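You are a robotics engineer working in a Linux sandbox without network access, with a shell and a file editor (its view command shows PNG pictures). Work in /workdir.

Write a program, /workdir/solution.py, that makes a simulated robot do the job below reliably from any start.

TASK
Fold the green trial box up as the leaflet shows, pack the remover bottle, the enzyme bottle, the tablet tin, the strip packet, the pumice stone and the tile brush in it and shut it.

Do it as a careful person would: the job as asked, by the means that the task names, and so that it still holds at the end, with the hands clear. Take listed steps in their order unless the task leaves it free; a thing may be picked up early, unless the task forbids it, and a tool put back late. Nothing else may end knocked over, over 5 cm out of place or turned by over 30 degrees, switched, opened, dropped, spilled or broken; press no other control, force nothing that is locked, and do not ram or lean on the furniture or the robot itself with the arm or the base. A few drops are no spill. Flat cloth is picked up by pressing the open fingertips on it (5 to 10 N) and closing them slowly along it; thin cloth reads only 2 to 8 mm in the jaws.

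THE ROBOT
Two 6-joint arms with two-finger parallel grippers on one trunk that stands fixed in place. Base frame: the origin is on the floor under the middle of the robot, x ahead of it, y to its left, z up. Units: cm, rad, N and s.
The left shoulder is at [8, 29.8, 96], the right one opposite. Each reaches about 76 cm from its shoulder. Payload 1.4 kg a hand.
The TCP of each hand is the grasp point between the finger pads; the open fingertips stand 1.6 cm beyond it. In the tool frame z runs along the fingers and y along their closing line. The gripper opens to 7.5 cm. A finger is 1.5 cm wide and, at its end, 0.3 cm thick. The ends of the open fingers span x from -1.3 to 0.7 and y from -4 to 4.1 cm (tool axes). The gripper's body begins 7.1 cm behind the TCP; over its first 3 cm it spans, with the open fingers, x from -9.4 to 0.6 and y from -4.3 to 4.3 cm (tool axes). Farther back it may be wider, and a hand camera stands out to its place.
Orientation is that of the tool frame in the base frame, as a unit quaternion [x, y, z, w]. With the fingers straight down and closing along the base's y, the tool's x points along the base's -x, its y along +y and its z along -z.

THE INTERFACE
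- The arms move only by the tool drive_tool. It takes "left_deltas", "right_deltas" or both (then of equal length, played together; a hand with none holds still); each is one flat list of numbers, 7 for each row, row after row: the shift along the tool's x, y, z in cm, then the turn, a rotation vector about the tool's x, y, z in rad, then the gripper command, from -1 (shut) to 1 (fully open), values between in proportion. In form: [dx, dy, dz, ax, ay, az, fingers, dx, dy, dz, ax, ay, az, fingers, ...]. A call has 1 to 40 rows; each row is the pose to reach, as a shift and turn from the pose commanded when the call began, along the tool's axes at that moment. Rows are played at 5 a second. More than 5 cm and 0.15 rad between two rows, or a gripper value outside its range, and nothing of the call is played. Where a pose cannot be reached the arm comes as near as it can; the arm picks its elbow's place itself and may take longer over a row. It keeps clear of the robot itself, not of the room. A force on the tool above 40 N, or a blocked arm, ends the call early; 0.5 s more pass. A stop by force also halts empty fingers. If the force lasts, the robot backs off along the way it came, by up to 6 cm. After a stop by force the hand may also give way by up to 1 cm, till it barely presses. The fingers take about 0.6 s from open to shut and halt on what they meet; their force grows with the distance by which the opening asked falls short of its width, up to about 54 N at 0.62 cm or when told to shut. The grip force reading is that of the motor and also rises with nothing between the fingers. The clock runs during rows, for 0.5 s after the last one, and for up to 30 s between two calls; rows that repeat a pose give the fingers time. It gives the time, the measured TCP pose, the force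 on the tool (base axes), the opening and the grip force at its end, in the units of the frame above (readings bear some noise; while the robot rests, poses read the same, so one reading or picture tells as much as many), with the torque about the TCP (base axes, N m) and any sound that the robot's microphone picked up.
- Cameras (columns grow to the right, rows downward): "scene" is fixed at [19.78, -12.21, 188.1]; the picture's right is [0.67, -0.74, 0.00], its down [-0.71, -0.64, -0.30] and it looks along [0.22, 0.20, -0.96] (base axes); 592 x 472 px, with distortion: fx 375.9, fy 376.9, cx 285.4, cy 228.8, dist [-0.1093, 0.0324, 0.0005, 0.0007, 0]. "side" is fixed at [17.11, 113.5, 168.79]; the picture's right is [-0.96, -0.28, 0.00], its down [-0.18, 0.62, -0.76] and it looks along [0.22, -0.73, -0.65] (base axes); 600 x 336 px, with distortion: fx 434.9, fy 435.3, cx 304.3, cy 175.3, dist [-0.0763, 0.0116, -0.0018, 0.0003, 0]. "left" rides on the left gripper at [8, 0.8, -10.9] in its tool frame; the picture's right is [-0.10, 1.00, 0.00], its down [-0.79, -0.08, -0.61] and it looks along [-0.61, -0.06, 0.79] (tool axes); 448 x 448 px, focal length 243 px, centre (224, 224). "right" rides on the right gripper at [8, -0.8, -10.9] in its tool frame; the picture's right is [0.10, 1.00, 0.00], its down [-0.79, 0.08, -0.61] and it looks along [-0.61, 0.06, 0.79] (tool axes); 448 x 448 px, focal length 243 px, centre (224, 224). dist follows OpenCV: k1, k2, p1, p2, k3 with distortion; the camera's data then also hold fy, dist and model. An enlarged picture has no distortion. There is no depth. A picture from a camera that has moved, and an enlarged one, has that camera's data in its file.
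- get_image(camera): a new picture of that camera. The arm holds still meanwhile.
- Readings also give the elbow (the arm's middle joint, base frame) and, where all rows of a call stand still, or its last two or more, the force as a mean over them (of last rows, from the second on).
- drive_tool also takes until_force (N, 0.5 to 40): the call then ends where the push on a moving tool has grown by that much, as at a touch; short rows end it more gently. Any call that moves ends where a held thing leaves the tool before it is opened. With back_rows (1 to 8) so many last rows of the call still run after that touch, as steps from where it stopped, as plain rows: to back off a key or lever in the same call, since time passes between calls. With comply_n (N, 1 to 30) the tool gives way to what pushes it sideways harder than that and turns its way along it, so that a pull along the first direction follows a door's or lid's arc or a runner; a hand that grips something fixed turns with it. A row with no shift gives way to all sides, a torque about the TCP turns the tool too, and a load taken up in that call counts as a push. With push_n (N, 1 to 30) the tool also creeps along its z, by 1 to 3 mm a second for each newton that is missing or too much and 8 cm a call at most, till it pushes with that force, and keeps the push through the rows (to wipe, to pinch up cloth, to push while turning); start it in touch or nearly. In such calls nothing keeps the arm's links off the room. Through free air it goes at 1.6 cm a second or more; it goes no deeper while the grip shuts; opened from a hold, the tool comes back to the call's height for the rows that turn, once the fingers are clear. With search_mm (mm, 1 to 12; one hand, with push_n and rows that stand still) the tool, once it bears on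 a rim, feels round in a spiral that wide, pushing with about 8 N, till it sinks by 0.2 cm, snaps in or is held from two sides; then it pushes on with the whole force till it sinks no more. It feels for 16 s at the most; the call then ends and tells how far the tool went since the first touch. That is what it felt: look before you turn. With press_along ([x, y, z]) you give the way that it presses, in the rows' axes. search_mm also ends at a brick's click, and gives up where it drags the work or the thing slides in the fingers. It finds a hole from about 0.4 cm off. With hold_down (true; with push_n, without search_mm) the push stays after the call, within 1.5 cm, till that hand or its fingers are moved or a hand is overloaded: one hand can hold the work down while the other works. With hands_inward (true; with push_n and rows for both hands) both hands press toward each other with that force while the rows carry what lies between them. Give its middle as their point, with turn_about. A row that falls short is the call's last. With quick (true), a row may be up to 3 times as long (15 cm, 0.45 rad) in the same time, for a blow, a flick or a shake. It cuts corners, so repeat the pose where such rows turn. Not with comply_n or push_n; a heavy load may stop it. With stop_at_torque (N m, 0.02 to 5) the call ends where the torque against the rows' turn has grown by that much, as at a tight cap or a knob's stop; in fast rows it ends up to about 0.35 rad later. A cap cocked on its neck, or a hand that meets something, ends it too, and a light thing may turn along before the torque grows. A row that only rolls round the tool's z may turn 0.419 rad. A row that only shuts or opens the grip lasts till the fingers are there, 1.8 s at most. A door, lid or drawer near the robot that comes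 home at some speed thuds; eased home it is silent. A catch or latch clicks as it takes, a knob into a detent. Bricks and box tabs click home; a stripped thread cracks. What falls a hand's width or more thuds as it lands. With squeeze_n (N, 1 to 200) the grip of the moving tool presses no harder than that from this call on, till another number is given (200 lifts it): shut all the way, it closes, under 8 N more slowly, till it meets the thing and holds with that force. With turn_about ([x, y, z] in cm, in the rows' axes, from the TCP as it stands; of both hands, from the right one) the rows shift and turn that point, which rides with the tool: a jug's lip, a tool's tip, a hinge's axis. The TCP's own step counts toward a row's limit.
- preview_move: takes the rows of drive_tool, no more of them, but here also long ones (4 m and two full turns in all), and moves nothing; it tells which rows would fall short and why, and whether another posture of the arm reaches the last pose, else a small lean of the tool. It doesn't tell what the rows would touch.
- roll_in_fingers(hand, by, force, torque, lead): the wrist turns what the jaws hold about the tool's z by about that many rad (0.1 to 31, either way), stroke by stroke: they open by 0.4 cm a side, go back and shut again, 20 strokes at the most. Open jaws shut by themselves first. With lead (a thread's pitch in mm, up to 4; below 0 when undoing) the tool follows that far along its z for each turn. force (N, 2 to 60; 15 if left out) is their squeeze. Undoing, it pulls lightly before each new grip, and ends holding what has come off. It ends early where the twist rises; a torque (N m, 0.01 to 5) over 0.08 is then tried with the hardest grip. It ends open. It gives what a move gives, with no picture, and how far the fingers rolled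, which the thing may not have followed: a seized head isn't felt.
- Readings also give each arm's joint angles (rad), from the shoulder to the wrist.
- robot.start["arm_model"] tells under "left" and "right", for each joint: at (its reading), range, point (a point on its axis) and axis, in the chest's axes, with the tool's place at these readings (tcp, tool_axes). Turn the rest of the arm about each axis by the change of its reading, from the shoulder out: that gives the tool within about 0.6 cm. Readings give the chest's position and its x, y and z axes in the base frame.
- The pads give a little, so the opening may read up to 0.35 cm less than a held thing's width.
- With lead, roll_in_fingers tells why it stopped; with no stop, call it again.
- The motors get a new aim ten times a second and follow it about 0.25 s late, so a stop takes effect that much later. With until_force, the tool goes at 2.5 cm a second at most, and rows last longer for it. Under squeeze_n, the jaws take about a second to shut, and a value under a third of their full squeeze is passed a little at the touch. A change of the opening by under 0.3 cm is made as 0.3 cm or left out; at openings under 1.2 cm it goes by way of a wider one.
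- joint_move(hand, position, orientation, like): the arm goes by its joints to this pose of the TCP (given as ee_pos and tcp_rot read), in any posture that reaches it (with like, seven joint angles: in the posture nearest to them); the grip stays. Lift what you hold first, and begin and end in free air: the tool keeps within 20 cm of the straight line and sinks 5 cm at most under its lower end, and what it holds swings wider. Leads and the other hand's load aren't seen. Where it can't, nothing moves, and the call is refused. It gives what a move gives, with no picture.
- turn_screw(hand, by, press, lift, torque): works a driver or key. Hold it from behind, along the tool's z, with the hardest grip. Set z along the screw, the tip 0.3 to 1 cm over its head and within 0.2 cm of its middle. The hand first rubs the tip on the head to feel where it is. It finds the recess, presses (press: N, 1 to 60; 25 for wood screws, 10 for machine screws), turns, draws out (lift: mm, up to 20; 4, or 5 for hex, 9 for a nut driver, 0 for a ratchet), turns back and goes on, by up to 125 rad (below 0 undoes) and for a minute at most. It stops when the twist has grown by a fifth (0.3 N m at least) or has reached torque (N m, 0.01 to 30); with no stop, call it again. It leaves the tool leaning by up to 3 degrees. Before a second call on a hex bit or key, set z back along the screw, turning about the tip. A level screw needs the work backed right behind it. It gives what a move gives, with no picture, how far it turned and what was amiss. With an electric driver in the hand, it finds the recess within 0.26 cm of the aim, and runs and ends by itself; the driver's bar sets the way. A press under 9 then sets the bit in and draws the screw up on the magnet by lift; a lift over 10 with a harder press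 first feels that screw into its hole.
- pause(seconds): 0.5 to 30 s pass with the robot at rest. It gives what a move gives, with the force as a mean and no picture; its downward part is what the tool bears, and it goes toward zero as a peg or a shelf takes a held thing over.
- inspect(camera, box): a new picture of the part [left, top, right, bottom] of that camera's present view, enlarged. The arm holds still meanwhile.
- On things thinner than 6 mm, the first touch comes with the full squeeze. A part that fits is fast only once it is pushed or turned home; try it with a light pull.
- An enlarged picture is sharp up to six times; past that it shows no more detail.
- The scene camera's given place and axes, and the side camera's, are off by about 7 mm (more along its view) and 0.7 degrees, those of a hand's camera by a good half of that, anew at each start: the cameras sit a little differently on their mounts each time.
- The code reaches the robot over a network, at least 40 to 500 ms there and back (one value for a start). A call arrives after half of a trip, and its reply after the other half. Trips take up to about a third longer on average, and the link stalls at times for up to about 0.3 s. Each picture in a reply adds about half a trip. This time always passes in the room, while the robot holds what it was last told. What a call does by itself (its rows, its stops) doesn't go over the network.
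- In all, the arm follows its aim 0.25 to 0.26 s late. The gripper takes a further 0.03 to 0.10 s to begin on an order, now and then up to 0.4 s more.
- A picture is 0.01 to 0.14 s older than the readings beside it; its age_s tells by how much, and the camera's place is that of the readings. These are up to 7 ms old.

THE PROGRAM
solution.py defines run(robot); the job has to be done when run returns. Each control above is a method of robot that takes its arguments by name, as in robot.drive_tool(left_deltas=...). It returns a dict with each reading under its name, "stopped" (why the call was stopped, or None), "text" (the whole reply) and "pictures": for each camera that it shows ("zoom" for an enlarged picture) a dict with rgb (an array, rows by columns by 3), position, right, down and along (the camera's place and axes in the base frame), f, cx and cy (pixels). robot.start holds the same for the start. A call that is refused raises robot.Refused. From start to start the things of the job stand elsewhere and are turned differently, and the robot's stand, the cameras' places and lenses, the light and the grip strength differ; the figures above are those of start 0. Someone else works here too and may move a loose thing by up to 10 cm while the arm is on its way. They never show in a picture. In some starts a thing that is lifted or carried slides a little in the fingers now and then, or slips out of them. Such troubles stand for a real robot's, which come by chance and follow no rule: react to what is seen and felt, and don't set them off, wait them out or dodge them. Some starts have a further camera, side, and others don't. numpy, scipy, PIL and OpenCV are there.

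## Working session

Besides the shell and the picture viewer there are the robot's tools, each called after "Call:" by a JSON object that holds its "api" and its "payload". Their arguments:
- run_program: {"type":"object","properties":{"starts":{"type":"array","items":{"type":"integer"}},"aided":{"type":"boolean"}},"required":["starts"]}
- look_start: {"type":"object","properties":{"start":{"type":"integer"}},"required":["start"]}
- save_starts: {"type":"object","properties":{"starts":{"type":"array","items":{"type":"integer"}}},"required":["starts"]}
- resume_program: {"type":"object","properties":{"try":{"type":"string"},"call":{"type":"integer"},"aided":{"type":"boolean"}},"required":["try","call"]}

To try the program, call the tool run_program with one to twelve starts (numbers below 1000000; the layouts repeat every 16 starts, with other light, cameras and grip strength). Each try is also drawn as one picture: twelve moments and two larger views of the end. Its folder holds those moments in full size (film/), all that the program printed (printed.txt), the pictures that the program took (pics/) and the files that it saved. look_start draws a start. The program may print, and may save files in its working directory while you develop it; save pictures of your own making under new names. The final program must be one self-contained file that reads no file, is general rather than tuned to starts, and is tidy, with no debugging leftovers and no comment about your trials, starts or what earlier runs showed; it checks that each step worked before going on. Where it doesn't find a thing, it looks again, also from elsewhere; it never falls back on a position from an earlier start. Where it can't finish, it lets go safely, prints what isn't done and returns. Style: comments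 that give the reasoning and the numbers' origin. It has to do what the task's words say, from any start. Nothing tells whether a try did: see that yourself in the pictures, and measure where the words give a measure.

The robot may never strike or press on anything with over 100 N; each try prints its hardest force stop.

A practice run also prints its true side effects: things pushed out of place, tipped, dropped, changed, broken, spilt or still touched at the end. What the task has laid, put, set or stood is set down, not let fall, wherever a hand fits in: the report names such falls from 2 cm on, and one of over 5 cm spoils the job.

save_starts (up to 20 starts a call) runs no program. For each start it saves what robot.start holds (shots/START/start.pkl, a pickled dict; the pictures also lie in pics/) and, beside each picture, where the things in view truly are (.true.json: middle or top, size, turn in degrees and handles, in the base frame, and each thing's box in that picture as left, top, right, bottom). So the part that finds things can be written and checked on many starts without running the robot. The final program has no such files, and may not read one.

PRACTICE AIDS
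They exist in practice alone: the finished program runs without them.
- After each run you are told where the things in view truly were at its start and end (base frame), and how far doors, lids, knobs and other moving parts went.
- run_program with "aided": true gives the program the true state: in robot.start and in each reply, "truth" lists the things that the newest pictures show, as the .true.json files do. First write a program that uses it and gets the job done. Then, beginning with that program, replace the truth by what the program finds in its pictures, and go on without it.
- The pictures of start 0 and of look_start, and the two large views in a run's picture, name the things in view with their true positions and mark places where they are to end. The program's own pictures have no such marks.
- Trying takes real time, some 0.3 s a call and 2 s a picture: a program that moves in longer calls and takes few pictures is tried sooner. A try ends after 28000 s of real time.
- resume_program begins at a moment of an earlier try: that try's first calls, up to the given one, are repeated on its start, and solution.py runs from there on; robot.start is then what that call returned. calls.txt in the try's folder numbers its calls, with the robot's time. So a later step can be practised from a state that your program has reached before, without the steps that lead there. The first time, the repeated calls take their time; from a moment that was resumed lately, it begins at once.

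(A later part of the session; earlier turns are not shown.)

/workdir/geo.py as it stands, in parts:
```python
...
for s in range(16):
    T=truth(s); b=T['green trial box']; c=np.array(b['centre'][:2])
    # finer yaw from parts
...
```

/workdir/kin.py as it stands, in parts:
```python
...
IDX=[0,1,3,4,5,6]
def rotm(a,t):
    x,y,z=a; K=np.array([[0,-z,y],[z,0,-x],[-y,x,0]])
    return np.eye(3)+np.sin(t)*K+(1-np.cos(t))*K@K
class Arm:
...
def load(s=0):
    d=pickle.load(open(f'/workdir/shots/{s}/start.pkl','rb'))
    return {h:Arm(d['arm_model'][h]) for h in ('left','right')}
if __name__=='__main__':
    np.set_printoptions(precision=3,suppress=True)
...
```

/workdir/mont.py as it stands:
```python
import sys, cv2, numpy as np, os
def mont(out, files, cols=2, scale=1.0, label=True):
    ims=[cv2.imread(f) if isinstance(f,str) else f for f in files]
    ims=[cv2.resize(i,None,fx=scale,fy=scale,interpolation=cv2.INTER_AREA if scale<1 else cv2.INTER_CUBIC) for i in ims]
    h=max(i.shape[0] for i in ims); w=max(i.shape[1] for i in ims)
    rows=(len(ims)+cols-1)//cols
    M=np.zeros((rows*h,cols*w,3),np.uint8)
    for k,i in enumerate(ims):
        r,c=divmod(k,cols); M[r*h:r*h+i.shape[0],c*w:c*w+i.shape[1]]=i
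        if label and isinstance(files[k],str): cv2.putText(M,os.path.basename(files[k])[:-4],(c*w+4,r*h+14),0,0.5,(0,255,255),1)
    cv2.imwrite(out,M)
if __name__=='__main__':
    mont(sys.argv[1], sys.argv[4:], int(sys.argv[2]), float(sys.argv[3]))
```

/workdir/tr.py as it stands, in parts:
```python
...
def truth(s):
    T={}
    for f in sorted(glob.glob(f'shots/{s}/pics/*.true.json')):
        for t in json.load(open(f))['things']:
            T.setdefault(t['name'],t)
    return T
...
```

```bash
cd /workdir; cat runs/003*/printed.txt | cut -c1-700; ls runs/003*/pics
```

```text
/workdir/runs/003_start10 True ['.link', 'solution.py', 'printed.txt', 'pics']
{'stopped': None, 't': 1.0, 'left_ee_pos': [24.24, 47.79, 96.61], 'left_tcp_rot': [-0.006, 1.0, -0.004, -0.012], 'left_wrist_force': [1.1, -0.2, 1.3], 'left_moment': [-0.03, 0.01, -0.01], 'left_width': 7.5, 'left_gripper_force': 0.0, 'left_joint angles': [-0.663, 0.086, 0.0, 1.796, 1.285, 1.578, -0.651], 'left_elbow': [9.41, 32.57, 122.29], 'right_ee_pos': [31.35, -11.11, 98.39], 'right_tcp_rot': [-0.011, 1.0, -0.001, 0.001], 'right_wrist_force': [-0.5, 0.0, -0.2], 'right_moment': [0.02, -0.02, -0.03], 'right_width': 7.5, 'right_gripper_force': 0.1, 'right_joint angles': [0.569, 0.311, 0.0, 1.449, 1.382, 1.573, 0.548], 'right_elbow': [14.51, -24.59, 121.1], "left joints allow a turn about th
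TEXT t: 1.0
left_ee_pos: [24.24, 47.79, 96.61]
left_tcp_rot: [-0.006, 1.0, -0.004, -0.012]
left_wrist_force: [1.1, -0.2, 1.3]
left_moment: [-0.03, 0.01, -0.01]
left_width: 7.5
left_gripper_force: 0.0
left_joint angles: [-0.663, 0.086, 0.0, 1.796, 1.285, 1.578, -0.651]
left_elbow: [9.41, 32.57, 122.29]
right_ee_pos: [31.35, -11.11, 98.39]
right_tcp_rot: [-0.011, 1.0, -0.001, 0.001]
right_wrist_force: [-0.5, 0.0, -0.2]
right_moment: [0.02, -0.02, -0.03]
right_width: 7.5
right_gripper_force: 0.1
right_joint angles: [0.569, 0.311, 0.0, 1.449, 1.382, 1.573, 0.548]
right_elbow: [14.51, -24.59, 121.1]
left joints allow a turn about the tool's z of: [1.396, -2.967]
chest position: [0.01, -0.0, 96.02]
chest axes: [[1.0, 0.0, 0.0], [0.0, 1.0, 0.0], [0.0, 0.0, 1.0]] 

1.1660900115966797
{'stopped': None, 'left hand would fall short': 'row 2 (row 2: joint 4 at its end (1 is at the shoulder); short by 29.0 cm and 0.0 rad; no clear posture reaches the last pose from here)'} [] 
TEXT left hand would fall short: row 2 (row 2: joint 4 at its end (1 is at the shoulder); short by 29.0 cm and 0.0 rad; no clear posture reaches the last pose from here) 

1.4855220317840576
{'stopped': None, 't': 2.1, 'left_ee_pos': [24.58, 48.07, 96.52], 'left_tcp_rot': [-0.006, 1.0, 0.001, -0.005], 'left_wrist_force': [0.3, 0.8, 1.3], 'left_mean force': [0.48, 0.24, 0.65], 'left_moment': [-0.04, 0.02, -0.03], 'left_width': 7.5, 'left_gripper_force': 0.0, 'left_joint angles': [-0.663, 0.086, 0.0, 1.796, 1.267, 1.578, -0.651], 'left_elbow': [9.41, 32.57, 122.29], 'right_ee_pos': [31.35, -11.11, 98.39], 'right_tcp_rot': [-0.011, 1.0, -0.001, 0.001], 'right_wrist_force': [-0.6, 0.2, -0.4], 'right_mean force': [-0.18, 0.02, 0.05], 'right_moment': [-0.02, 0.02, 0.05], 'right_width': 7.5, 'right_gripper_force': 0.1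, 'right_joint angles': [0.569, 0.311, 0.0, 1.449, 1.382, 1.573, 0.54
TEXT t: 2.1
left_ee_pos: [24.58, 48.07, 96.52]
left_tcp_rot: [-0.006, 1.0, 0.001, -0.005]
left_wrist_force: [0.3, 0.8, 1.3]
left_mean force: [0.48, 0.24, 0.65]
left_moment: [-0.04, 0.02, -0.03]
left_width: 7.5
left_gripper_force: 0.0
left_joint angles: [-0.663, 0.086, 0.0, 1.796, 1.267, 1.578, -0.651]
left_elbow: [9.41, 32.57, 122.29]
right_ee_pos: [31.35, -11.11, 98.39]
right_tcp_rot: [-0.011, 1.0, -0.001, 0.001]
right_wrist_force: [-0.6, 0.2, -0.4]
right_mean force: [-0.18, 0.02, 0.05]
right_moment: [-0.02, 0.02, 0.05]
right_width: 7.5
right_gripper_force: 0.1
right_joint angles: [0.569, 0.311, 0.0, 1.449, 1.382, 1.573, 0.548]
right_elbow: [14.51, -24.59, 121.1]
chest position: [0.01, -0.0, 96.02]
chest axes: [[1.0, 0.0, 0.0], [0.0, 1.0, 0.0], [0.0, 0.0, 1.0]] 

2.6968235969543457
{'stopped': None, 'taken': ''} ['left'] 
TEXT taken 

3.520629405975342
{'stopped': "stopped in row 25 (right hand): the force on the tool changed by as much as was asked; the commanded pose now lies on the row's line, as far along as the tool got", 't': 12.6, 'left_ee_pos': [24.47, 48.0, 96.48], 'left_tcp_rot': [-0.006, 1.0, 0.0, -0.007], 'left_wrist_force': [-0.6, 0.9, -0.5], 'left_moment': [0.02, 0.01, 0.02], 'left_width': 7.5, 'left_gripper_force': 0.0, 'left_joint angles': [-0.663, 0.086, 0.0, 1.798, 1.269, 1.578, -0.651], 'left_elbow': [9.41, 32.57, 122.29], 'right_ee_pos': [31.64, -10.69, 75.96], 'right_tcp_rot': [-0.01, 1.0, 0.003, 0.008], 'right_wrist_force': [0.1, 0.8, 2.4], 'right_moment': [0.02, -0.01, 0.03], 'right_width': 0.0, 'right_gripper_force'
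TEXT t: 12.6
left_ee_pos: [24.47, 48.0, 96.48]
left_tcp_rot: [-0.006, 1.0, 0.0, -0.007]
left_wrist_force: [-0.6, 0.9, -0.5]
left_moment: [0.02, 0.01, 0.02]
left_width: 7.5
left_gripper_force: 0.0
left_joint angles: [-0.663, 0.086, 0.0, 1.798, 1.269, 1.578, -0.651]
left_elbow: [9.41, 32.57, 122.29]
right_ee_pos: [31.64, -10.69, 75.96]
right_tcp_rot: [-0.01, 1.0, 0.003, 0.008]
right_wrist_force: [0.1, 0.8, 2.4]
right_moment: [0.02, -0.01, 0.03]
right_width: 0.0
right_gripper_force: 42.3
right_joint angles: [0.574, 0.614, 0.0, 1.965, 0.545, 1.573, 0.555]
right_elbow: [20.38, -20.7, 117.6]
right joints allow a turn about the tool's z of: [1.396, -2.793]
chest position: [0.01, -0.0, 96.02]
chest axes: [[1.0, 0.0, 0.0], [0.0, 1.0, 0.0], [0.0, 0.0, 1.0]]
stopped in row 25 (right hand): the force on the tool changed by as much as was asked; the commanded pose now lies on the row's line, as far along as the tool got 

12.023375272750854
{'stopped': None, 't': 13.6, 'left_ee_pos': [24.47, 48.0, 96.48], 'left_tcp_rot': [-0.006, 1.0, 0.0, -0.007], 'left_wrist_force': [0.0, 0.0, 0.3], 'left_mean force': [0.14, 0.17, 0.06], 'left_moment': [0.02, 0.02, 0.0], 'left_width': 7.5, 'left_gripper_force': 0.0, 'left_joint angles': [-0.663, 0.086, 0.0, 1.798, 1.269, 1.578, -0.651], 'left_elbow': [9.41, 32.57, 122.29], 'right_ee_pos': [31.64, -10.69, 75.97], 'right_tcp_rot': [-0.01, 1.0, 0.003, 0.008], 'right_wrist_force': [-0.8, -0.1, 0.8], 'right_mean force': [-0.08, 0.34, 1.4], 'right_moment': [-0.04, -0.01, 0.0], 'right_width': 0.0, 'right_gripper_force': 42.7, 'right_joint angles': [0.574, 0.614, 0.0, 1.965, 0.546, 1.573, 0.555], 'ri
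TEXT t: 13.6
left_ee_pos: [24.47, 48.0, 96.48]
left_tcp_rot: [-0.006, 1.0, 0.0, -0.007]
left_wrist_force: [0.0, 0.0, 0.3]
left_mean force: [0.14, 0.17, 0.06]
left_moment: [0.02, 0.02, 0.0]
left_width: 7.5
left_gripper_force: 0.0
left_joint angles: [-0.663, 0.086, 0.0, 1.798, 1.269, 1.578, -0.651]
left_elbow: [9.41, 32.57, 122.29]
right_ee_pos: [31.64, -10.69, 75.97]
right_tcp_rot: [-0.01, 1.0, 0.003, 0.008]
right_wrist_force: [-0.8, -0.1, 0.8]
right_mean force: [-0.08, 0.34, 1.4]
right_moment: [-0.04, -0.01, 0.0]
right_width: 0.0
right_gripper_force: 42.7
right_joint angles: [0.574, 0.614, 0.0, 1.965, 0.546, 1.573, 0.555]
right_elbow: [20.38, -20.7, 117.6]
chest position: [0.01, -0.0, 96.02]
chest axes: [[1.0, 0.0, 0.0], [0.0, 1.0, 0.0], [0.0, 0.0, 1.0]] 

14.362835884094238
{'stopped': None, 't': 14.4, 'left_ee_pos': [24.47, 48.0, 96.48], 'left_tcp_rot': [-0.006, 1.0, 0.0, -0.007], 'left_wrist_force': [-0.7, 0.1, -0.3], 'left_moment': [0.01, 0.0, 0.03], 'left_width': 7.5, 'left_gripper_force': 0.1, 'left_joint angles': [-0.663, 0.086, 0.0, 1.798, 1.269, 1.578, -0.651], 'left_elbow': [9.41, 32.57, 122.29], 'right_ee_pos': [31.13, -11.0, 77.87], 'right_tcp_rot': [-0.009, 1.0, 0.0, 0.002], 'right_wrist_force': [-0.9, -0.3, -0.3], 'right_moment': [-0.01, -0.04, 0.02], 'right_width': 0.0, 'right_gripper_force': 42.9, 'right_joint angles': [0.574, 0.559, 0.0, 1.963, 0.616, 1.573, 0.555], 'right_elbow': [19.4, -21.3, 118.39], "right joints allow a turn about the tool'
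TEXT t: 14.4
left_ee_pos: [24.47, 48.0, 96.48]
left_tcp_rot: [-0.006, 1.0, 0.0, -0.007]
left_wrist_force: [-0.7, 0.1, -0.3]
left_moment: [0.01, 0.0, 0.03]
left_width: 7.5
left_gripper_force: 0.1
left_joint angles: [-0.663, 0.086, 0.0, 1.798, 1.269, 1.578, -0.651]
left_elbow: [9.41, 32.57, 122.29]
right_ee_pos: [31.13, -11.0, 77.87]
right_tcp_rot: [-0.009, 1.0, 0.0, 0.002]
right_wrist_force: [-0.9, -0.3, -0.3]
right_moment: [-0.01, -0.04, 0.02]
right_width: 0.0
right_gripper_force: 42.9
right_joint angles: [0.574, 0.559, 0.0, 1.963, 0.616, 1.573, 0.555]
right_elbow: [19.4, -21.3, 118.39]
right joints allow a turn about the tool's z of: [1.396, -2.793]
chest position: [0.01, -0.0, 96.02]
chest axes: [[1.0, 0.0, 0.0], [0.0, 1.0, 0.0], [0.0, 0.0, 1.0]] 

15.440425157546997
000_left.json
000_left.png
000_right.json
000_right.png
000_scene.json
000_scene.png
000_side.json
000_side.png
004_left.json
004_left.png
```

```bash
cd /workdir; cat > dev.py <<'E'
import numpy as np, pickle, os, sys, json
from PIL import Image
from scipy.spatial.transform import Rotation as Rot, Slerp
from kin import Arm, IDX, rotm
np.set_printoptions(precision=2,suppress=True,linewidth=200)
LOG=open('log.txt','w')
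def log(*a): print(*a,file=LOG,flush=True)
def unit(v): v=np.array(v,float); return v/np.linalg.norm(v)
def frame(z,y):
    z=unit(z); y=np.array(y,float); y=unit(y-z*(y@z)); return np.column_stack([np.cross(y,z),y,z])
def rz(d): return rotm([0,0,1],np.radians(d))
def rx(d): return rotm([1,0,0],np.radians(d))
def ry(d): return rotm([0,1,0],np.radians(d))
DOWN=frame([0,0,-1],[0,1,0])
class Dev:
    def __init__(s,robot,state=None):
        s.robot=robot; s.r=robot.start; s.n=0; s.hist=[]; s.truth={}
        s.arm={h:Arm(pickle.load(open('/workdir/shots/0/start.pkl','rb'))['arm_model'][h]) for h in ('left','right')}
        s.cmd={h:[*s.pose(h),1.0] for h in ('left','right')}
        if state:
            H=pickle.load(open(f'/workdir/runs/{state[0]}/hist.pkl','rb')); s.n=state[1]; s.hist=H[:s.n]
            s.cmd=H[s.n-1]['cmd']; s.truth=H[s.n-1]['T']; s.r=H[s.n-1]['r']
        s.note(robot.start)
    def note(s,r):
        for t in r.get('truth',[]) or []: s.truth[t['name'].replace('green trial ','').replace('box ','')]=t
    def call(s,name,**k):
        try: r=getattr(s.robot,name)(**k)
        finally: s.n+=1
        if 'left_ee_pos' in r: s.r=r
        s.note(r); s.last=(name,k,r)
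        return r
    def rec(s):
        name,k,r=s.last
        while len(s.hist)<s.n: s.hist.append(dict(name=name,k=k,r={a:b for a,b in s.r.items() if a not in('pictures','text')},cmd=pickle.loads(pickle.dumps(s.cmd)),T=dict(s.truth)))
        pickle.dump(s.hist,open('hist.pkl','wb'))
    def pose(s,h): return np.array(s.r[h+'_ee_pos']),Rot.from_quat(s.r[h+'_tcp_rot']).as_matrix()
    def force(s,h): return np.array(s.r.get(h+'_mean force',s.r[h+'_wrist_force']))
    def q(s,h): return np.array(s.r[h+'_joint angles'])[IDX]
    def rows(s,h,way,step,astep):
        p,R,g=s.cmd[h]; out=[]
        for w in way:
            p1=p if w[0] is None else np.array(w[0],float); R1=R if len(w)<2 or w[1] is None else w[1]; g1=g if len(w)<3 or w[2] is None else w[2]
            rv=Rot.from_matrix(R.T@R1).as_rotvec()
            n=max(1,int(np.ceil(np.linalg.norm(p1-p)/step-1e-6)),int(np.ceil(np.linalg.norm(rv)/astep)), w[3] if len(w)>3 else 1)
            for i in range(1,n+1): out.append((p+(p1-p)*i/n,R@Rot.from_rotvec(rv*i/n).as_matrix(),g+(g1-g)*i/n if len(w)>3 else g1))
            p,R,g=p1,R1,g1
        return out
    def go(s,left=None,right=None,step=3.0,astep=0.14,tag='',**k):
        P={h:s.rows(h,w,step,astep) for h,w in (('left',left),('right',right)) if w}
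        n=max(map(len,P.values()))
        for h in P: P[h]+= [P[h][-1]]*(n-len(P[h]))
        for a in range(0,n,40):
            kw={}
            for h in P:
                p,R,g=s.cmd[h]
                kw[h+'_deltas']=[float(x) for (p1,R1,g1) in P[h][a:a+40] for x in (*(R.T@(p1-p)),*Rot.from_matrix(R.T@R1).as_rotvec(),g1)]
            r=s.call('drive_tool',**kw,**k)
            for h in P:
                seg=P[h][a:a+40]
                if r['stopped']:
                    import re
                    m=re.search(r'row (\d+)',r['stopped']); i=int(m.group(1)) if m else len(seg)
                    pts=[s.cmd[h]]+seg; pm=s.pose(h)[0]; best=None
                    for j in range(max(0,i-4),min(i,len(seg))):
                        d=pts[j+1][0]-pts[j][0]; t=np.clip((pm-pts[j][0])@d/max(d@d,1e-9),0,1); c=pts[j][0]+t*d
                        e=np.linalg.norm(c-pm)
                        if best is None or e<best[0]: best=(e,[c,pts[j+1][1],pts[j+1][2]])
                    s.cmd[h]=best[1]
                else: s.cmd[h]=list(seg[-1])
            s.rec()
            for h in P: s.rep(h,tag)
            extra=[f'{a}:{b}' for a,b in r.items() if not any(x in a for x in('left_','right_','chest','joints allow','pictures','text','truth')) and a!='t' and b is not None]
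            if extra: log('   ',extra)
            if r['stopped']: break
        return r
    def rep(s,h,tag=''):
        p,R=s.pose(h); c=s.cmd[h]
        log(f'[{s.n}] {tag} {h[0]} p',p,'err',p-c[0],np.degrees(Rot.from_matrix(R@c[1].T).as_rotvec()).round(1),'F',s.force(h).round(1),'w',s.r[h+'_width'])
    def jmove(s,h,p,R,**k):
        r=s.call('joint_move',hand=h,position=[float(x) for x in p],orientation=[float(x) for x in Rot.from_matrix(R).as_quat()],**k)
        s.cmd[h]=[np.array(p,float),R,s.cmd[h][2]]; s.rec(); s.rep(h,'jm'); return r
    def pause(s,t=0.5):
        r=s.call('pause',seconds=t); s.rec(); return r
    def pic(s,cam,name=None,box=None):
        r=s.call('get_image',camera=cam) if box is None else s.call('inspect',camera=cam,box=[int(b) for b in box]); s.rec()
        p=list(r['pictures'].values())[0]
        if name:
            Image.fromarray(p['rgb']).save(name+'.png'); pickle.dump(dict(p=p,r={a:b for a,b in s.r.items() if a not in('pictures','text')},T=s.truth),open(name+'.pkl','wb'))
        return p
    def zoom(s,cam,c,half,name):
        P=s.cams[cam] if hasattr(s,'cams') else None
        px=project(P,np.array([c]))[0]; d=np.linalg.norm(np.array(c)-P['position']); w=half/d*P['f']; H,W=P['rgb'].shape[:2]
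        b=[max(0,px[0]-w),max(0,px[1]-w*H/W),min(W,px[0]+w),min(H,px[1]+w*H/W)]
        return s.pic(cam,name,b)
    def setcams(s,start): s.cams=pickle.load(open(f'/workdir/shots/{start}/start.pkl','rb'))['pictures']
    def angles(s):
        return ' '.join(f"{''.join(w[0] for w in n.split())}={t['now']:.0f}" for n,t in sorted(s.truth.items()) if 'now' in t and abs(t['now'])>=1)+f" box {s.truth['box']['centre']} {s.truth['box']['yaw']} {s.truth['box']['tilt']}"
def project(P,X):
    d=np.array(X,float)-P['position']; z=d@P['along']; x=d@P['right']/z; y=d@P['down']/z
    if 'dist' in P:
        k1,k2,p1,p2,k3=P['dist']; r=x*x+y*y; f=1+k1*r+k2*r*r+k3*r**3
        x,y=x*f+2*p1*x*y+p2*(r+2*x*x),y*f+p1*(r+2*y*y)+2*p2*x*y
    return np.stack([P['cx']+P['f']*x,P['cy']+P.get('fy',P['f'])*y],-1)
E
cat > solution.py <<'E'
import sys; sys.path.insert(0,'/workdir')
from dev import *
def run(robot):
    D=Dev(robot); D.setcams(11)
    p=np.array([40,0,110.])
    for i,(R,g) in enumerate([(frame([0,1,0],[0,0,1]),1),(frame([0,1,0],[-1,0,0]),1),(frame([0,1,0],[-1,0,0]),-1),(frame([0,1,0],[1,0,0]),-1)]):
        try: D.jmove('right',p,R)
        except Exception as e: log(e); continue
        D.go(right=[(None,None,g,4)])
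        D.zoom('scene',p+[0,-8,0],17,f'g{i}a'); D.zoom('scene',p+[0,-3,0],8,f'g{i}b'); D.pic('right',f'g{i}c'); D.zoom('side',p,14,f'g{i}d')
E
```

```text
(no output)
```

Call:
{"api": "run_program", "payload": {"starts": [11]}}

```text
start 11: the program ran to its end; ended at 14 s after 19 calls; force stops 0; side effects: none; picture: runs/004_start11/film.png
truly, at the start (base frame, cm): green trial box middle [52.8, 3.5, 74.1], turned 22.0 degrees; remover bottle middle [36.5, -21.3, 75.1], turned 127.0 degrees; green trial box inside top [52.7, 3.6, 74.3], turned 22.0 degrees; enzyme bottle middle [50.0, -33.0, 75.1], turned 62.0 degrees; tablet tin middle [64.7, -21.1, 75.1], turned 88.0 degrees; strip packet middle [54.2, 55.2, 75.0], turned -159.0 degrees; pumice stone middle [42.2, 53.1, 75.1], turned 152.0 degrees; tile brush middle [64.5, 31.3, 75.1], turned -6.0 degrees; green trial box lid flap middle [40.0, 34.9, 74.1], turned to 0.0 degrees (shut 90.0, open 0.0); green trial box left lid wing middle [33.0, 20.8, 74.1], turned to 0.0 degrees (shut 90.0, open 0.0); green trial box lid middle [44.0, 24.9, 74.1], turned to 0.0 degrees (shut 90.0, open 0.0); green trial box left front ear middle [45.4, -12.2, 74.1], turned to -0.0 degrees (shut 90.0, open 0.0); green trial box right lid wing middle [54.8, 29.7, 74.1], turned to 0.0 degrees (shut 90.0, open 0.0)
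truly, at the end (base frame, cm): green trial box middle [52.8, 3.5, 74.1], turned 22.0 degrees; remover bottle middle [36.5, -21.3, 75.1], turned 127.0 degrees; green trial box inside top [52.7, 3.6, 74.3], turned 22.0 degrees; enzyme bottle middle [50.0, -33.0, 75.1], turned 62.0 degrees; tablet tin middle [64.7, -21.1, 75.1], turned 88.0 degrees; strip packet middle [54.2, 55.2, 75.0], turned -159.0 degrees; pumice stone middle [42.2, 53.1, 75.1], turned 152.0 degrees; tile brush middle [64.5, 31.3, 75.1], turned -6.0 degrees; green trial box lid flap middle [40.0, 34.9, 74.1], turned to 0.0 degrees (shut 90.0, open 0.0); green trial box left side middle [40.9, -1.4, 74.1], turned to 0.0 degrees (shut 90.0, open 0.0); green trial box left back ear middle [36.5, 9.5, 74.1], turned to 0.0 degrees (shut 90.0, open 0.0); green trial box left front ear middle [45.4, -12.2, 74.1], turned to -0.0 degrees (shut 90.0, open 0.0); green trial box left lid wing middle [33.0, 20.8, 74.1], turned to 0.0 degrees (shut 90.0, open 0.0); green trial box back wall middle [48.3, 14.4, 74.1], turned to -0.0 degrees (shut 90.0, open 0.0); green trial box front wall middle [57.2, -7.5, 74.1], turned to -0.0 degrees (shut 90.0, open 0.0); green trial box wall top middle [58.4, -10.2, 74.1], turned to -0.0 degrees (shut 90.0, open 0.0)
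truly, parts that move: green trial box lid flap turns from 90 (shut) to 0 (open) degrees: 0 at the start, 0 to 0 on the way, 0 at the end; green trial box left lid wing turns from 90 (shut) to 0 (open) degrees: 0 at the start, 0 to 0 on the way, 0 at the end; green trial box lid turns from 90 (shut) to 0 (open) degrees: 0 at the start, 0 to 0 on the way, 0 at the end; green trial box left front ear turns from 90 (shut) to 0 (open) degrees: -0 at the start, -0 to -0 on the way, -0 at the end; green trial box right lid wing turns from 90 (shut) to 0 (open) degrees: 0 at the start, 0 to 0 on the way, 0 at the end; green trial box left side turns from 90 (shut) to 0 (open) degrees: 0 at the start, 0 to 0 on the way, 0 at the end; green trial box left back ear turns from 90 (shut) to 0 (open) degrees: 0 at the start, 0 to 0 on the way, 0 at the end; green trial box back wall turns from 90 (shut) to 0 (open) degrees: -0 at the start, -0 to -0 on the way, -0 at the end
```

```bash
cd /workdir; R=$(ls -d runs/* | tail -1); cat $R/log.txt; python3 mont.py v/a.png 3 0.9 $R/g0a.png $R/g1a.png $R/g3a.png $R/g0b.png $R/g1b.png $R/g2b.png $R/g1c.png $R/g2c.png $R/g1d.png
```

```text
[1] jm r p [ 40.58   0.33 110.46] err [0.58 0.33 0.46] [-0.9 -2.5 -2.8] F [-0.7  1.2  0.6] w 7.49
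[2]  r p [ 39.9    0.17 111.1 ] err [-0.1   0.17  1.1 ] [ 0.2 -1.4 -0.6] F [-0.2  0.2  0.9] w 7.49
[7] jm r p [ 40.26  -0.12 110.41] err [ 0.26 -0.12  0.41] [0.6 3.2 0.4] F [1.  0.2 0.3] w 7.49
[8]  r p [ 40.52  -0.16 110.12] err [ 0.52 -0.16  0.12] [ 0.4 -0.3  0.2] F [ 1.6  0.5 -0. ] w 7.49
[13] jm r p [ 40.49  -0.14 110.07] err [ 0.49 -0.14  0.07] [ 0.2 -0.1  0.1] F [ 1.6  0.  -0.6] w 7.49
[14]  r p [ 40.45  -0.15 109.9 ] err [ 0.45 -0.15 -0.1 ] [-0.   0.   0.2] F [1.3 0.  0.2] w 0.0
it found no way there; nothing moved[ WARN:0@0.047] global loadsave.cpp:275 findDecoder imread_('runs/004_start11/g3a.png'): can't open/read file: check file path/integrity
Traceback (most recent call last):
  File "/workdir/mont.py", line 13, in <module>
    mont(sys.argv[1], sys.argv[4:], int(sys.argv[2]), float(sys.argv[3]))
    ~~~~^^^^^^^^^^^^^^^^^^^^^^^^^^^^^^^^^^^^^^^^^^^^^^^^^^^^^^^^^^^^^^^^^
  File "/workdir/mont.py", line 4, in mont
    ims=[cv2.resize(i,None,fx=scale,fy=scale,interpolation=cv2.INTER_AREA if scale<1 else cv2.INTER_CUBIC) for i in ims]
         ~~~~~~~~~~^^^^^^^^^^^^^^^^^^^^^^^^^^^^^^^^^^^^^^^^^^^^^^^^^^^^^^^^^^^^^^^^^^^^^^^^^^^^^^^^^^^^^^^
cv2.error: OpenCV(4.12.0) /io/opencv/modules/imgproc/src/resize.cpp:4208: error: (-215:Assertion failed) !ssize.empty() in function 'resize'
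```

View /workdir/v/a.png

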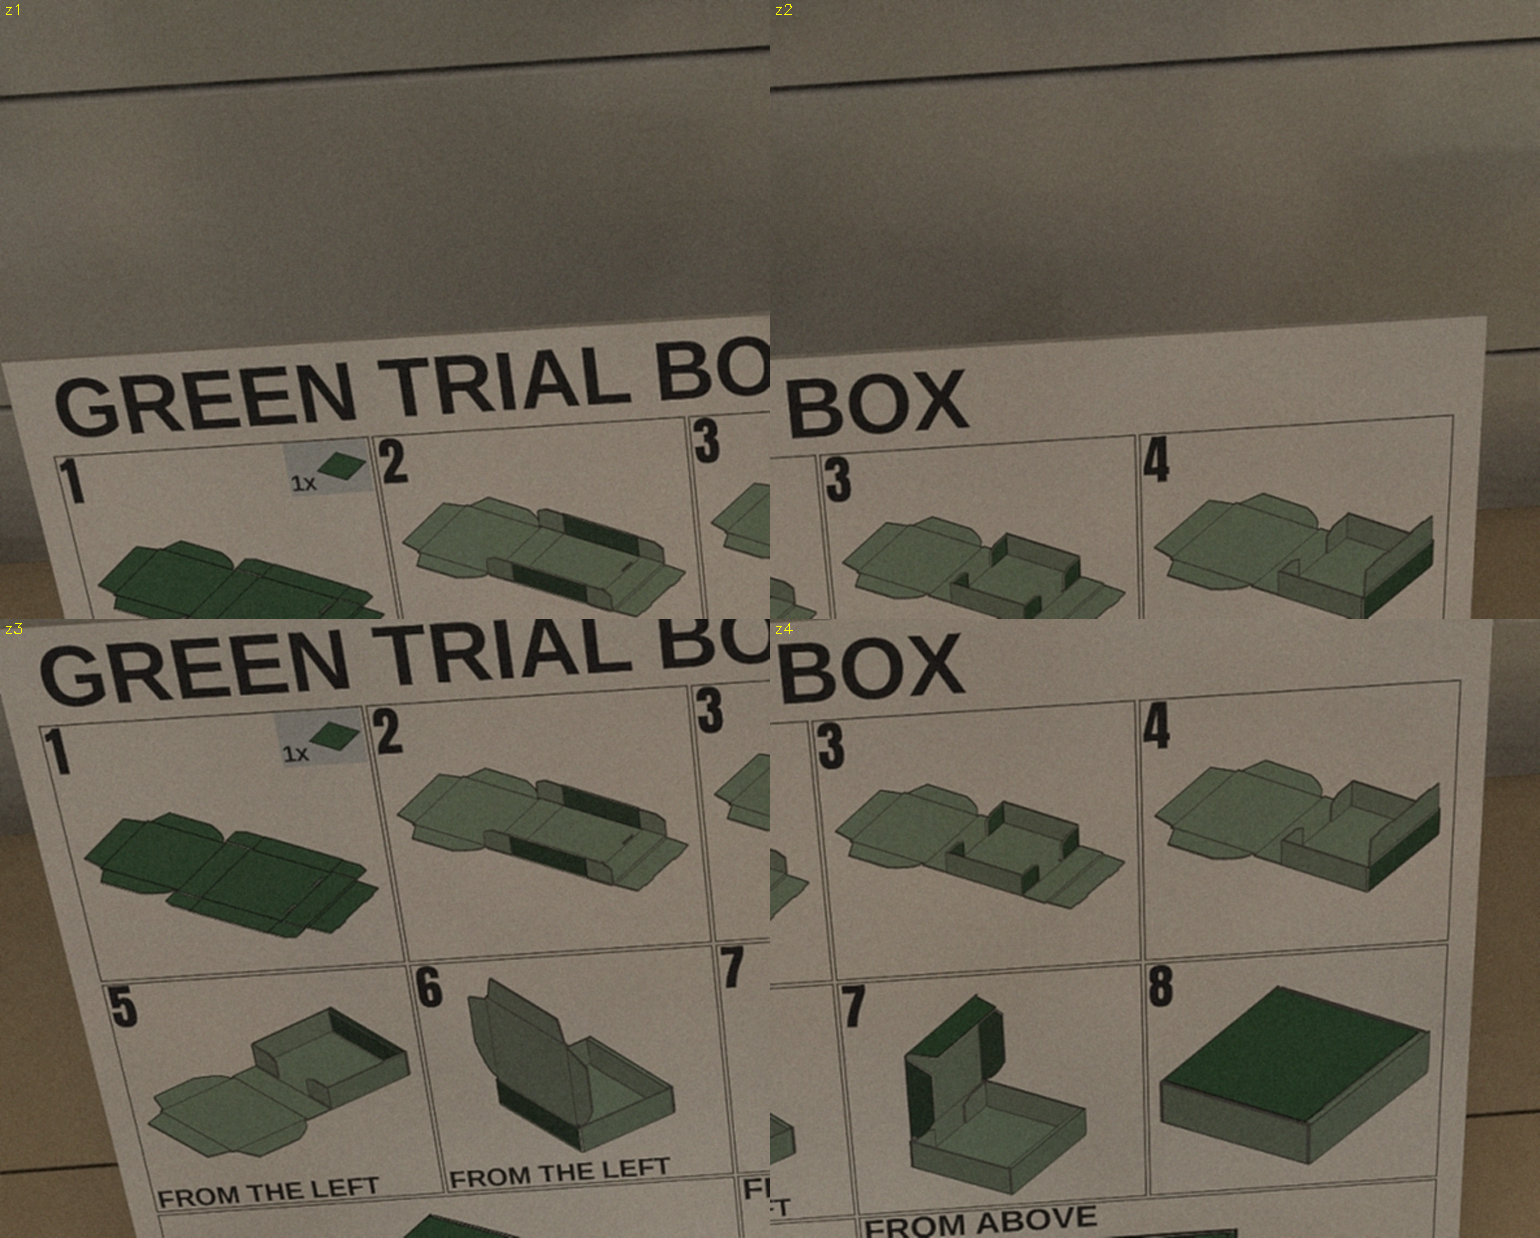

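```bash
cd /workdir; R=$(ls -d runs/* | tail -1); rm v/a.png; python3 mont.py v/a.png 3 0.9 $R/g0a.png $R/g1a.png $R/g1d.png $R/g0b.png $R/g1b.png $R/g2b.png $R/g1c.png $R/g2c.png $R/g0d.png
```

```text
(no output)
```

View /workdir/v/a.png

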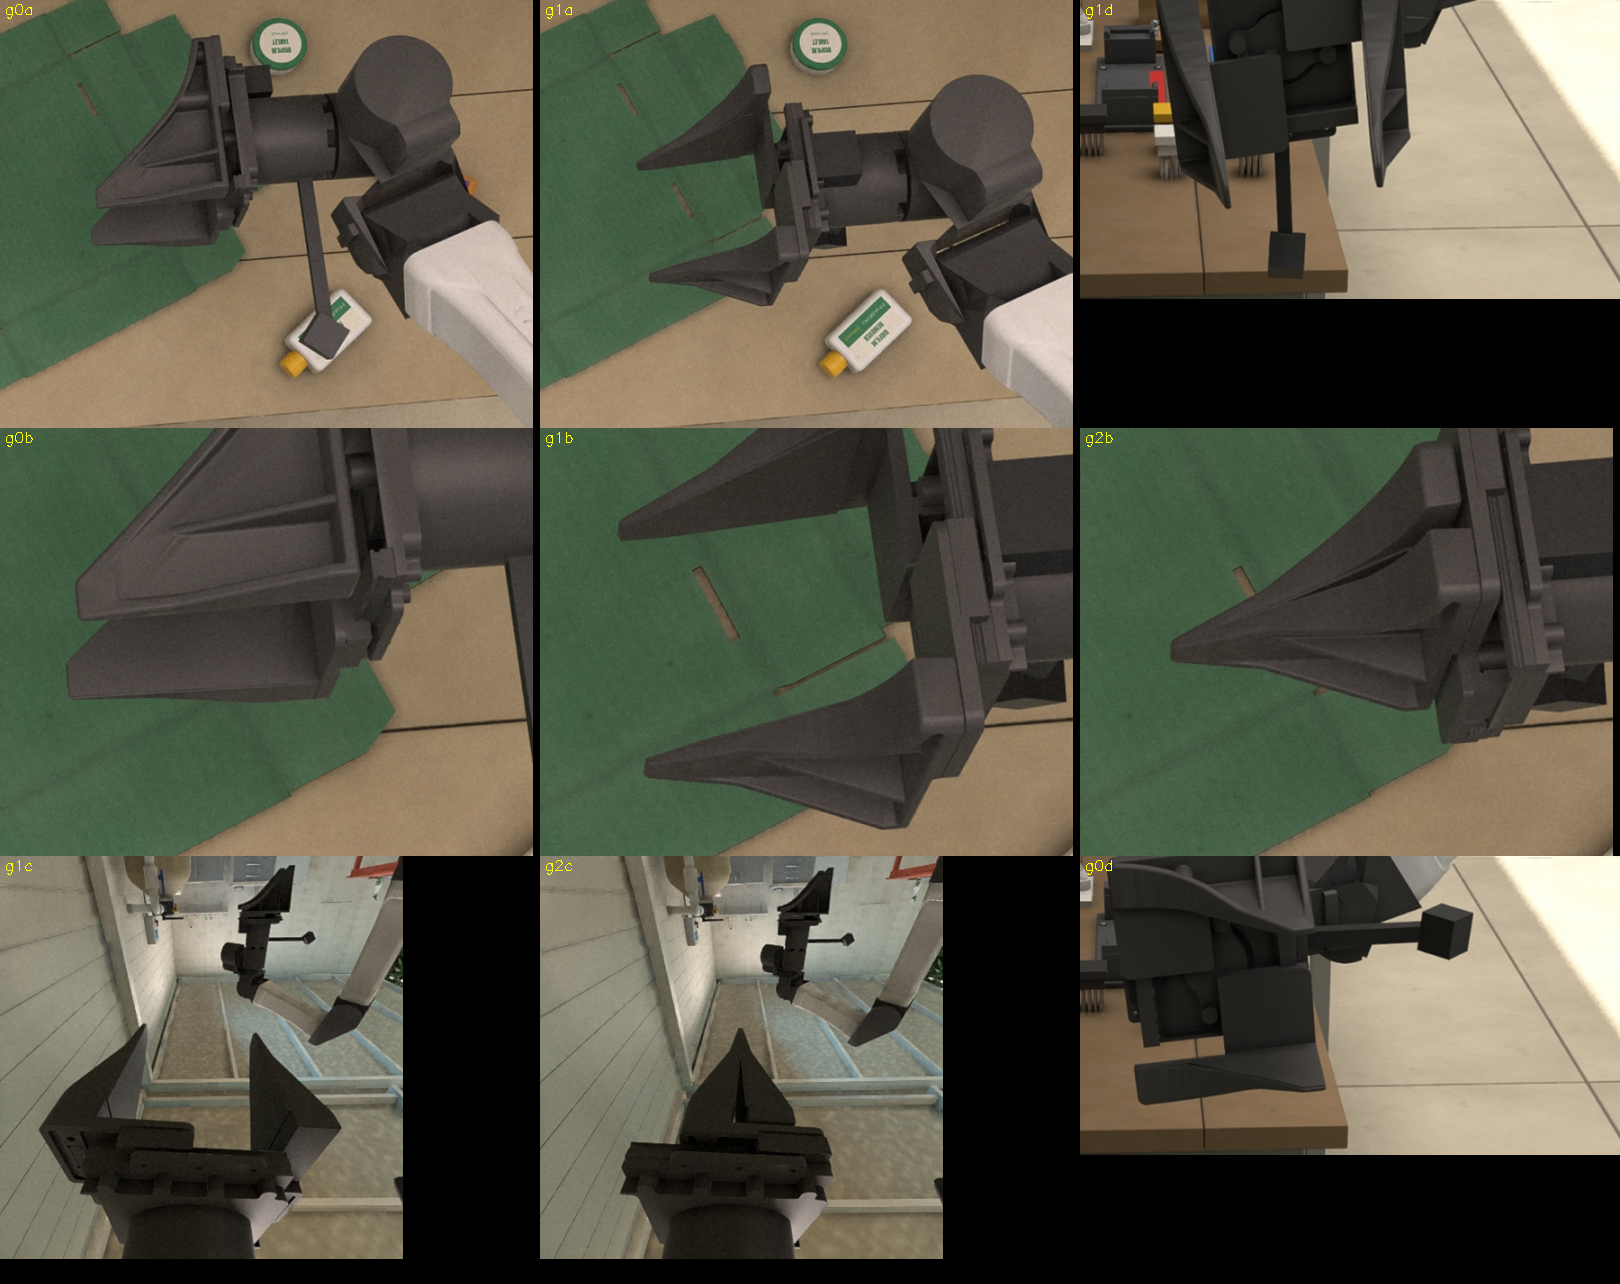

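```bash
cd /workdir; cat > top.py <<'E'
import pickle,cv2,numpy as np
def project(P,X):
    d=np.array(X,float)-P['position']; z=d@P['along']; x=d@P['right']/z; y=d@P['down']/z
    if 'dist' in P:
        k1,k2,p1,p2,k3=P['dist']; r=x*x+y*y; f=1+k1*r+k2*r*r+k3*r**3
        x,y=x*f+2*p1*x*y+p2*(r+2*x*x),y*f+p1*(r+2*y*y)+2*p2*x*y
    return np.stack([P['cx']+P['f']*x,P['cy']+P.get('fy',P['f'])*y],-1)
if __name__=='__main__':
  ims=[];k=2.6
  for s in range(16):
    P=pickle.load(open(f'shots/{s}/start.pkl','rb'))['pictures']['scene']
    Y,X=np.meshgrid(np.arange(75,-75,-1/k),np.arange(100,0,-1/k))
    px=project(P,np.dstack([X,Y,np.full(X.shape,74.)])).astype('f')
    w=cv2.remap(P['rgb'],px[...,0],px[...,1],cv2.INTER_LINEAR)[:,:,::-1].copy()
    for x in (20,40,60): cv2.line(w,(0,int((100-x)*k)),(1000,int((100-x)*k)),(0,255,255),1)
    cv2.putText(w,str(s),(5,20),0,0.7,(0,0,255),2); ims.append(w)
  from mont import mont; mont('v/a.png',ims,4)
E
python3 top.py
```

```text
(no output)
```

View /workdir/v/a.png

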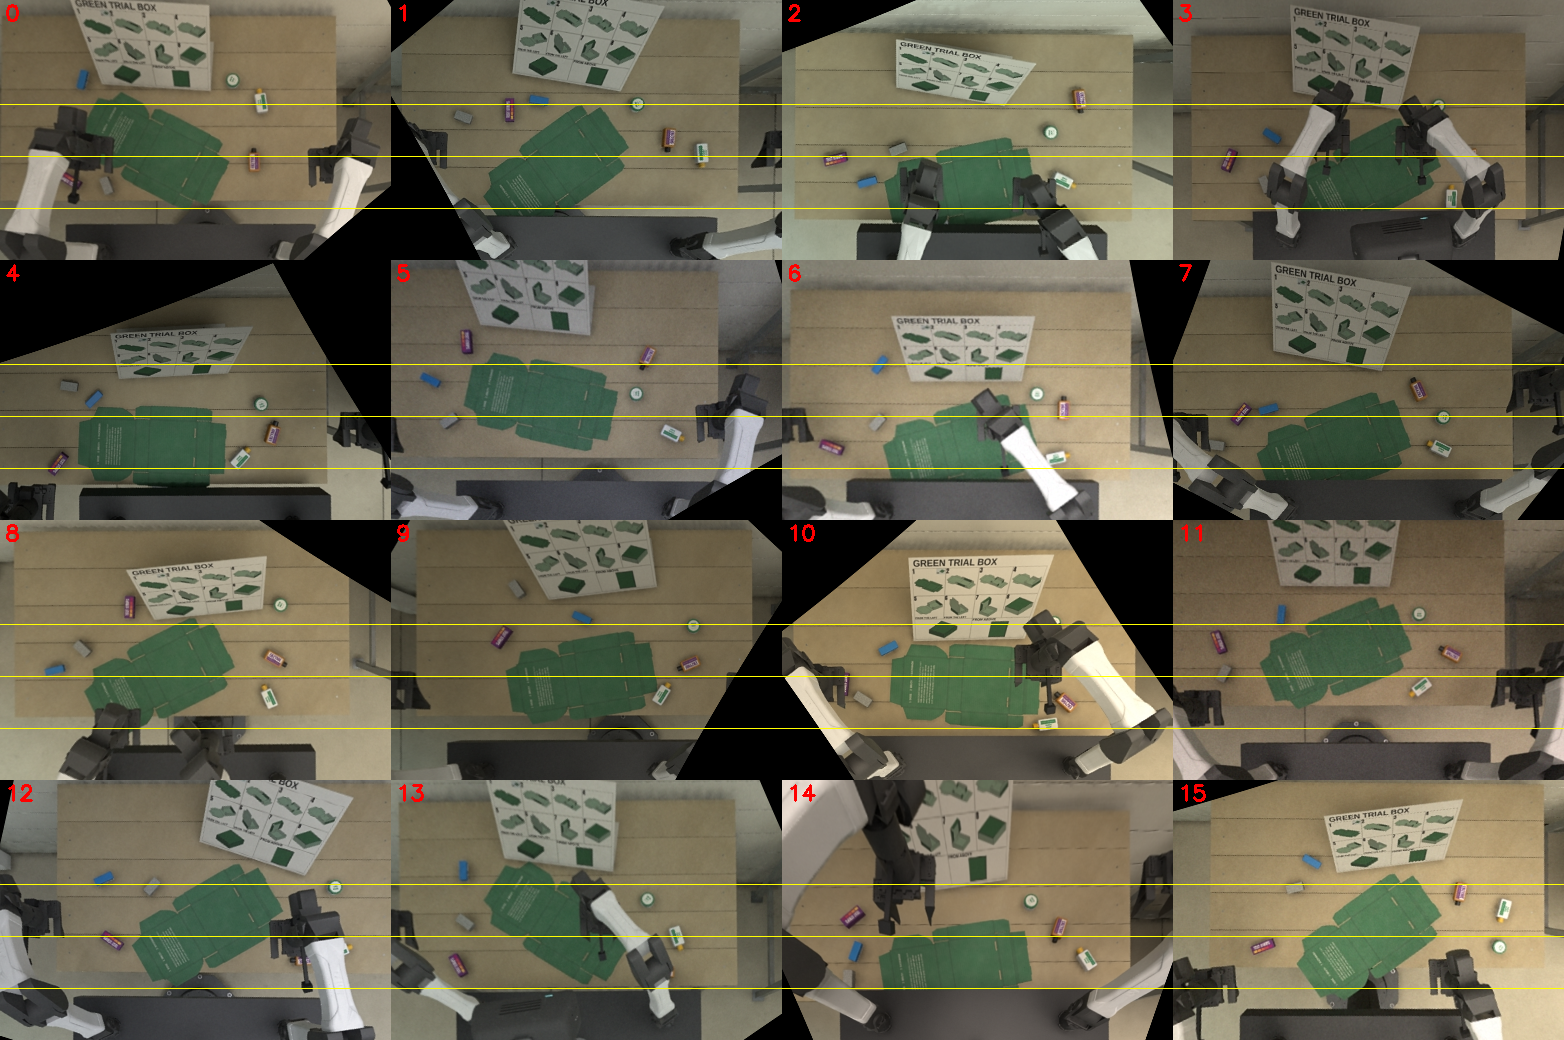

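```bash
cd /workdir; cat > solution.py <<'E'
import sys; sys.path.insert(0,'/workdir')
from dev import *
def run(robot):
    D=Dev(robot); D.setcams(4)
    b=D.truth['box']; C=np.array([*b['centre'][:2],74.]); B=rz(b['yaw'])
    W=lambda u,v,z: C+B@np.array([u,v,z])
    # holder
    RL=B@frame([0.2,-0.5,-1],[1,0,0])
    tip=lambda p,R,off=(0,0,1.6): p-R@np.array(off)
    D.jmove('left',tip(W(0,6,12),RL),RL)
    D.go(left=[(tip(W(0,6,2),RL),RL,0.3),(None,None,None,3)])
    for z in (1,0.5,0,-0.5,-1,-1.5):
        D.go(left=[(tip(W(0,6,z),RL),),(None,None,None,3)],tag=f'z={z} tipz')
    RR=B@frame([0,0.15,-1],[-1,0,0])
    off=(0,-3.75,1.6)
    D.jmove('right',tip(W(17.5,-3,12),RR,off),RR)
    D.go(right=[(tip(W(17.5,-3,2),RR,off),),(None,None,None,3)])
    for z in (1,0.5,0,-0.5):
        D.go(right=[(tip(W(17.5,-3,z),RR,off),),(None,None,None,3)],tag=f'z={z}')
    D.zoom('scene',W(13,-3,1),10,'a0')
    for u in (16.5,15.5,14.5,13.5):
        D.go(right=[(tip(W(u,-3,-0.5),RR,off),),(None,None,None,3)],tag=f'u={u}'); log(D.angles())
    D.zoom('scene',W(13,-3,1),10,'a1')
    for i,(u,z) in enumerate([(13.5,0.5),(13.5,1.5),(13,2.5),(12,3),(10,3),(9,3),(8,3),(7,3),(12,4),(14,8)]):
        D.go(right=[(tip(W(u,-3,z),RR,off),),(None,None,None,3)],step=0.5,tag=f'u={u} z={z}')
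        if i in (1,4,7,9): D.zoom('scene',W(13,-3,1),15,f'b{i}')
        log(D.angles())
E
```

```text
(no output)
```

Call:
{"api": "run_program", "payload": {"starts": [4], "aided": true}}

```text
start 4: the program crashed; ended at 13 s after 9 calls; force stops 1, the hardest at 43 N; side effects: trial box is still touched; picture: runs/005_start4/film.png
truly, at the start (base frame, cm): green trial box middle [29.5, 9.7, 74.1], turned -3.0 degrees; remover bottle middle [25.9, -16.3, 75.1], turned -43.0 degrees; green trial box inside top [29.6, 9.8, 74.3], turned -3.0 degrees; enzyme bottle middle [35.2, -28.6, 75.1], turned -17.0 degrees; tablet tin middle [46.0, -23.8, 75.1], turned 109.0 degrees; strip packet middle [23.5, 53.5, 75.0], turned 143.0 degrees; pumice stone middle [53.2, 49.1, 75.1], turned 81.0 degrees; tile brush middle [48.2, 39.6, 75.1], turned -46.0 degrees; green trial box lid flap middle [31.1, 43.6, 74.1], turned to 0.0 degrees (shut 90.0, open 0.0); green trial box left lid wing middle [18.8, 33.7, 74.1], turned to 0.0 degrees (shut 90.0, open 0.0); green trial box lid middle [30.6, 32.8, 74.1], turned to 0.0 degrees (shut 90.0, open 0.0); green trial box right lid wing middle [42.4, 32.6, 74.1], turned to 0.0 degrees (shut 90.0, open 0.0); green trial box left back ear middle [17.3, 22.0, 74.1], turned to 0.0 degrees (shut 90.0, open 0.0); green trial box inner wall middle [28.8, -8.1, 74.1], turned to -0.0 degrees (shut 90.0, open 0.0); green trial box back wall middle [30.1, 21.5, 74.1], turned to -0.0 degrees (shut 90.0, open 0.0); green trial box wall top middle [28.9, -5.1, 74.1], turned to -0.0 degrees (shut 90.0, open 0.0)
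truly, at the end (base frame, cm): green trial box middle [29.6, 9.7, 74.1], turned -3.0 degrees; remover bottle middle [25.9, -16.3, 75.1], turned -43.0 degrees; green trial box inside top [29.6, 9.8, 74.3], turned -3.0 degrees; enzyme bottle middle [35.2, -28.6, 75.1], turned -17.0 degrees; tablet tin middle [46.0, -23.8, 75.1], turned 109.0 degrees; strip packet middle [23.5, 53.5, 75.0], turned 143.0 degrees; pumice stone middle [53.2, 49.1, 75.1], turned 81.0 degrees; tile brush middle [48.2, 39.6, 75.1], turned -46.0 degrees; green trial box back wall middle [30.1, 21.5, 74.2], turned to 0.1 degrees (shut 90.0, open 0.0); green trial box right back ear middle [42.9, 20.8, 74.2], turned to 0.1 degrees (shut 90.0, open 0.0); green trial box left back ear middle [17.3, 22.0, 74.2], turned to 0.1 degrees (shut 90.0, open 0.0); green trial box right side middle [42.4, 9.1, 74.2], turned to 0.1 degrees (shut 90.0, open 0.0); green trial box left side middle [16.7, 10.2, 74.2], turned to 0.1 degrees (shut 90.0, open 0.0); green trial box lid middle [30.6, 32.8, 74.2], turned to -0.1 degrees (shut 90.0, open 0.0); green trial box front wall middle [29.0, -2.1, 74.2], turned to -0.0 degrees (shut 90.0, open 0.0); green trial box right lid wing middle [42.4, 32.6, 74.2], turned to -0.0 degrees (shut 90.0, open 0.0)
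truly, parts that move: green trial box lid flap turns from 90 (shut) to 0 (open) degrees: 0 at the start, 0 to 0 on the way, 0 at the end; green trial box left lid wing turns from 90 (shut) to 0 (open) degrees: 0 at the start, 0 to 0 on the way, 0 at the end; green trial box lid turns from 90 (shut) to 0 (open) degrees: 0 at the start, -0.1 to 0 on the way, -0.1 at the end; green trial box right lid wing turns from 90 (shut) to 0 (open) degrees: 0 at the start, 0 to 0 on the way, -0 at the end; green trial box left back ear turns from 90 (shut) to 0 (open) degrees: 0 at the start, 0 to 0.1 on the way, 0.1 at the end; green trial box inner wall turns from 90 (shut) to 0 (open) degrees: -0 at the start, -0 to -0 on the way, -0 at the end; green trial box back wall turns from 90 (shut) to 0 (open) degrees: -0 at the start, -0 to 0.1 on the way, 0.1 at the end; green trial box wall top turns from 90 (shut) to 0 (open) degrees: -0 at the start, -0 to -0 on the way, -0 at the end
Traceback (most recent call last):
  File "solution.py", line 16, in run
    D.jmove('right',tip(W(17.5,-3,12),RR,off),RR)
    ~~~~~~~^^^^^^^^^^^^^^^^^^^^^^^^^^^^^^^^^^^^^^
  File "/workdir/dev.py", line 80, in jmove
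    r=s.call('joint_move',hand=h,position=[float(x) for x in p],orientation=[float(x) for x in Rot.from_matrix(R).as_quat()],**k)
  File "/workdir/dev.py", line 27, in call
    try: r=getattr(s.robot,name)(**k)
           ~~~~~~~~~~~~~~~~~~~~~^^^^^
Refused: it found no way there; nothing moved
```

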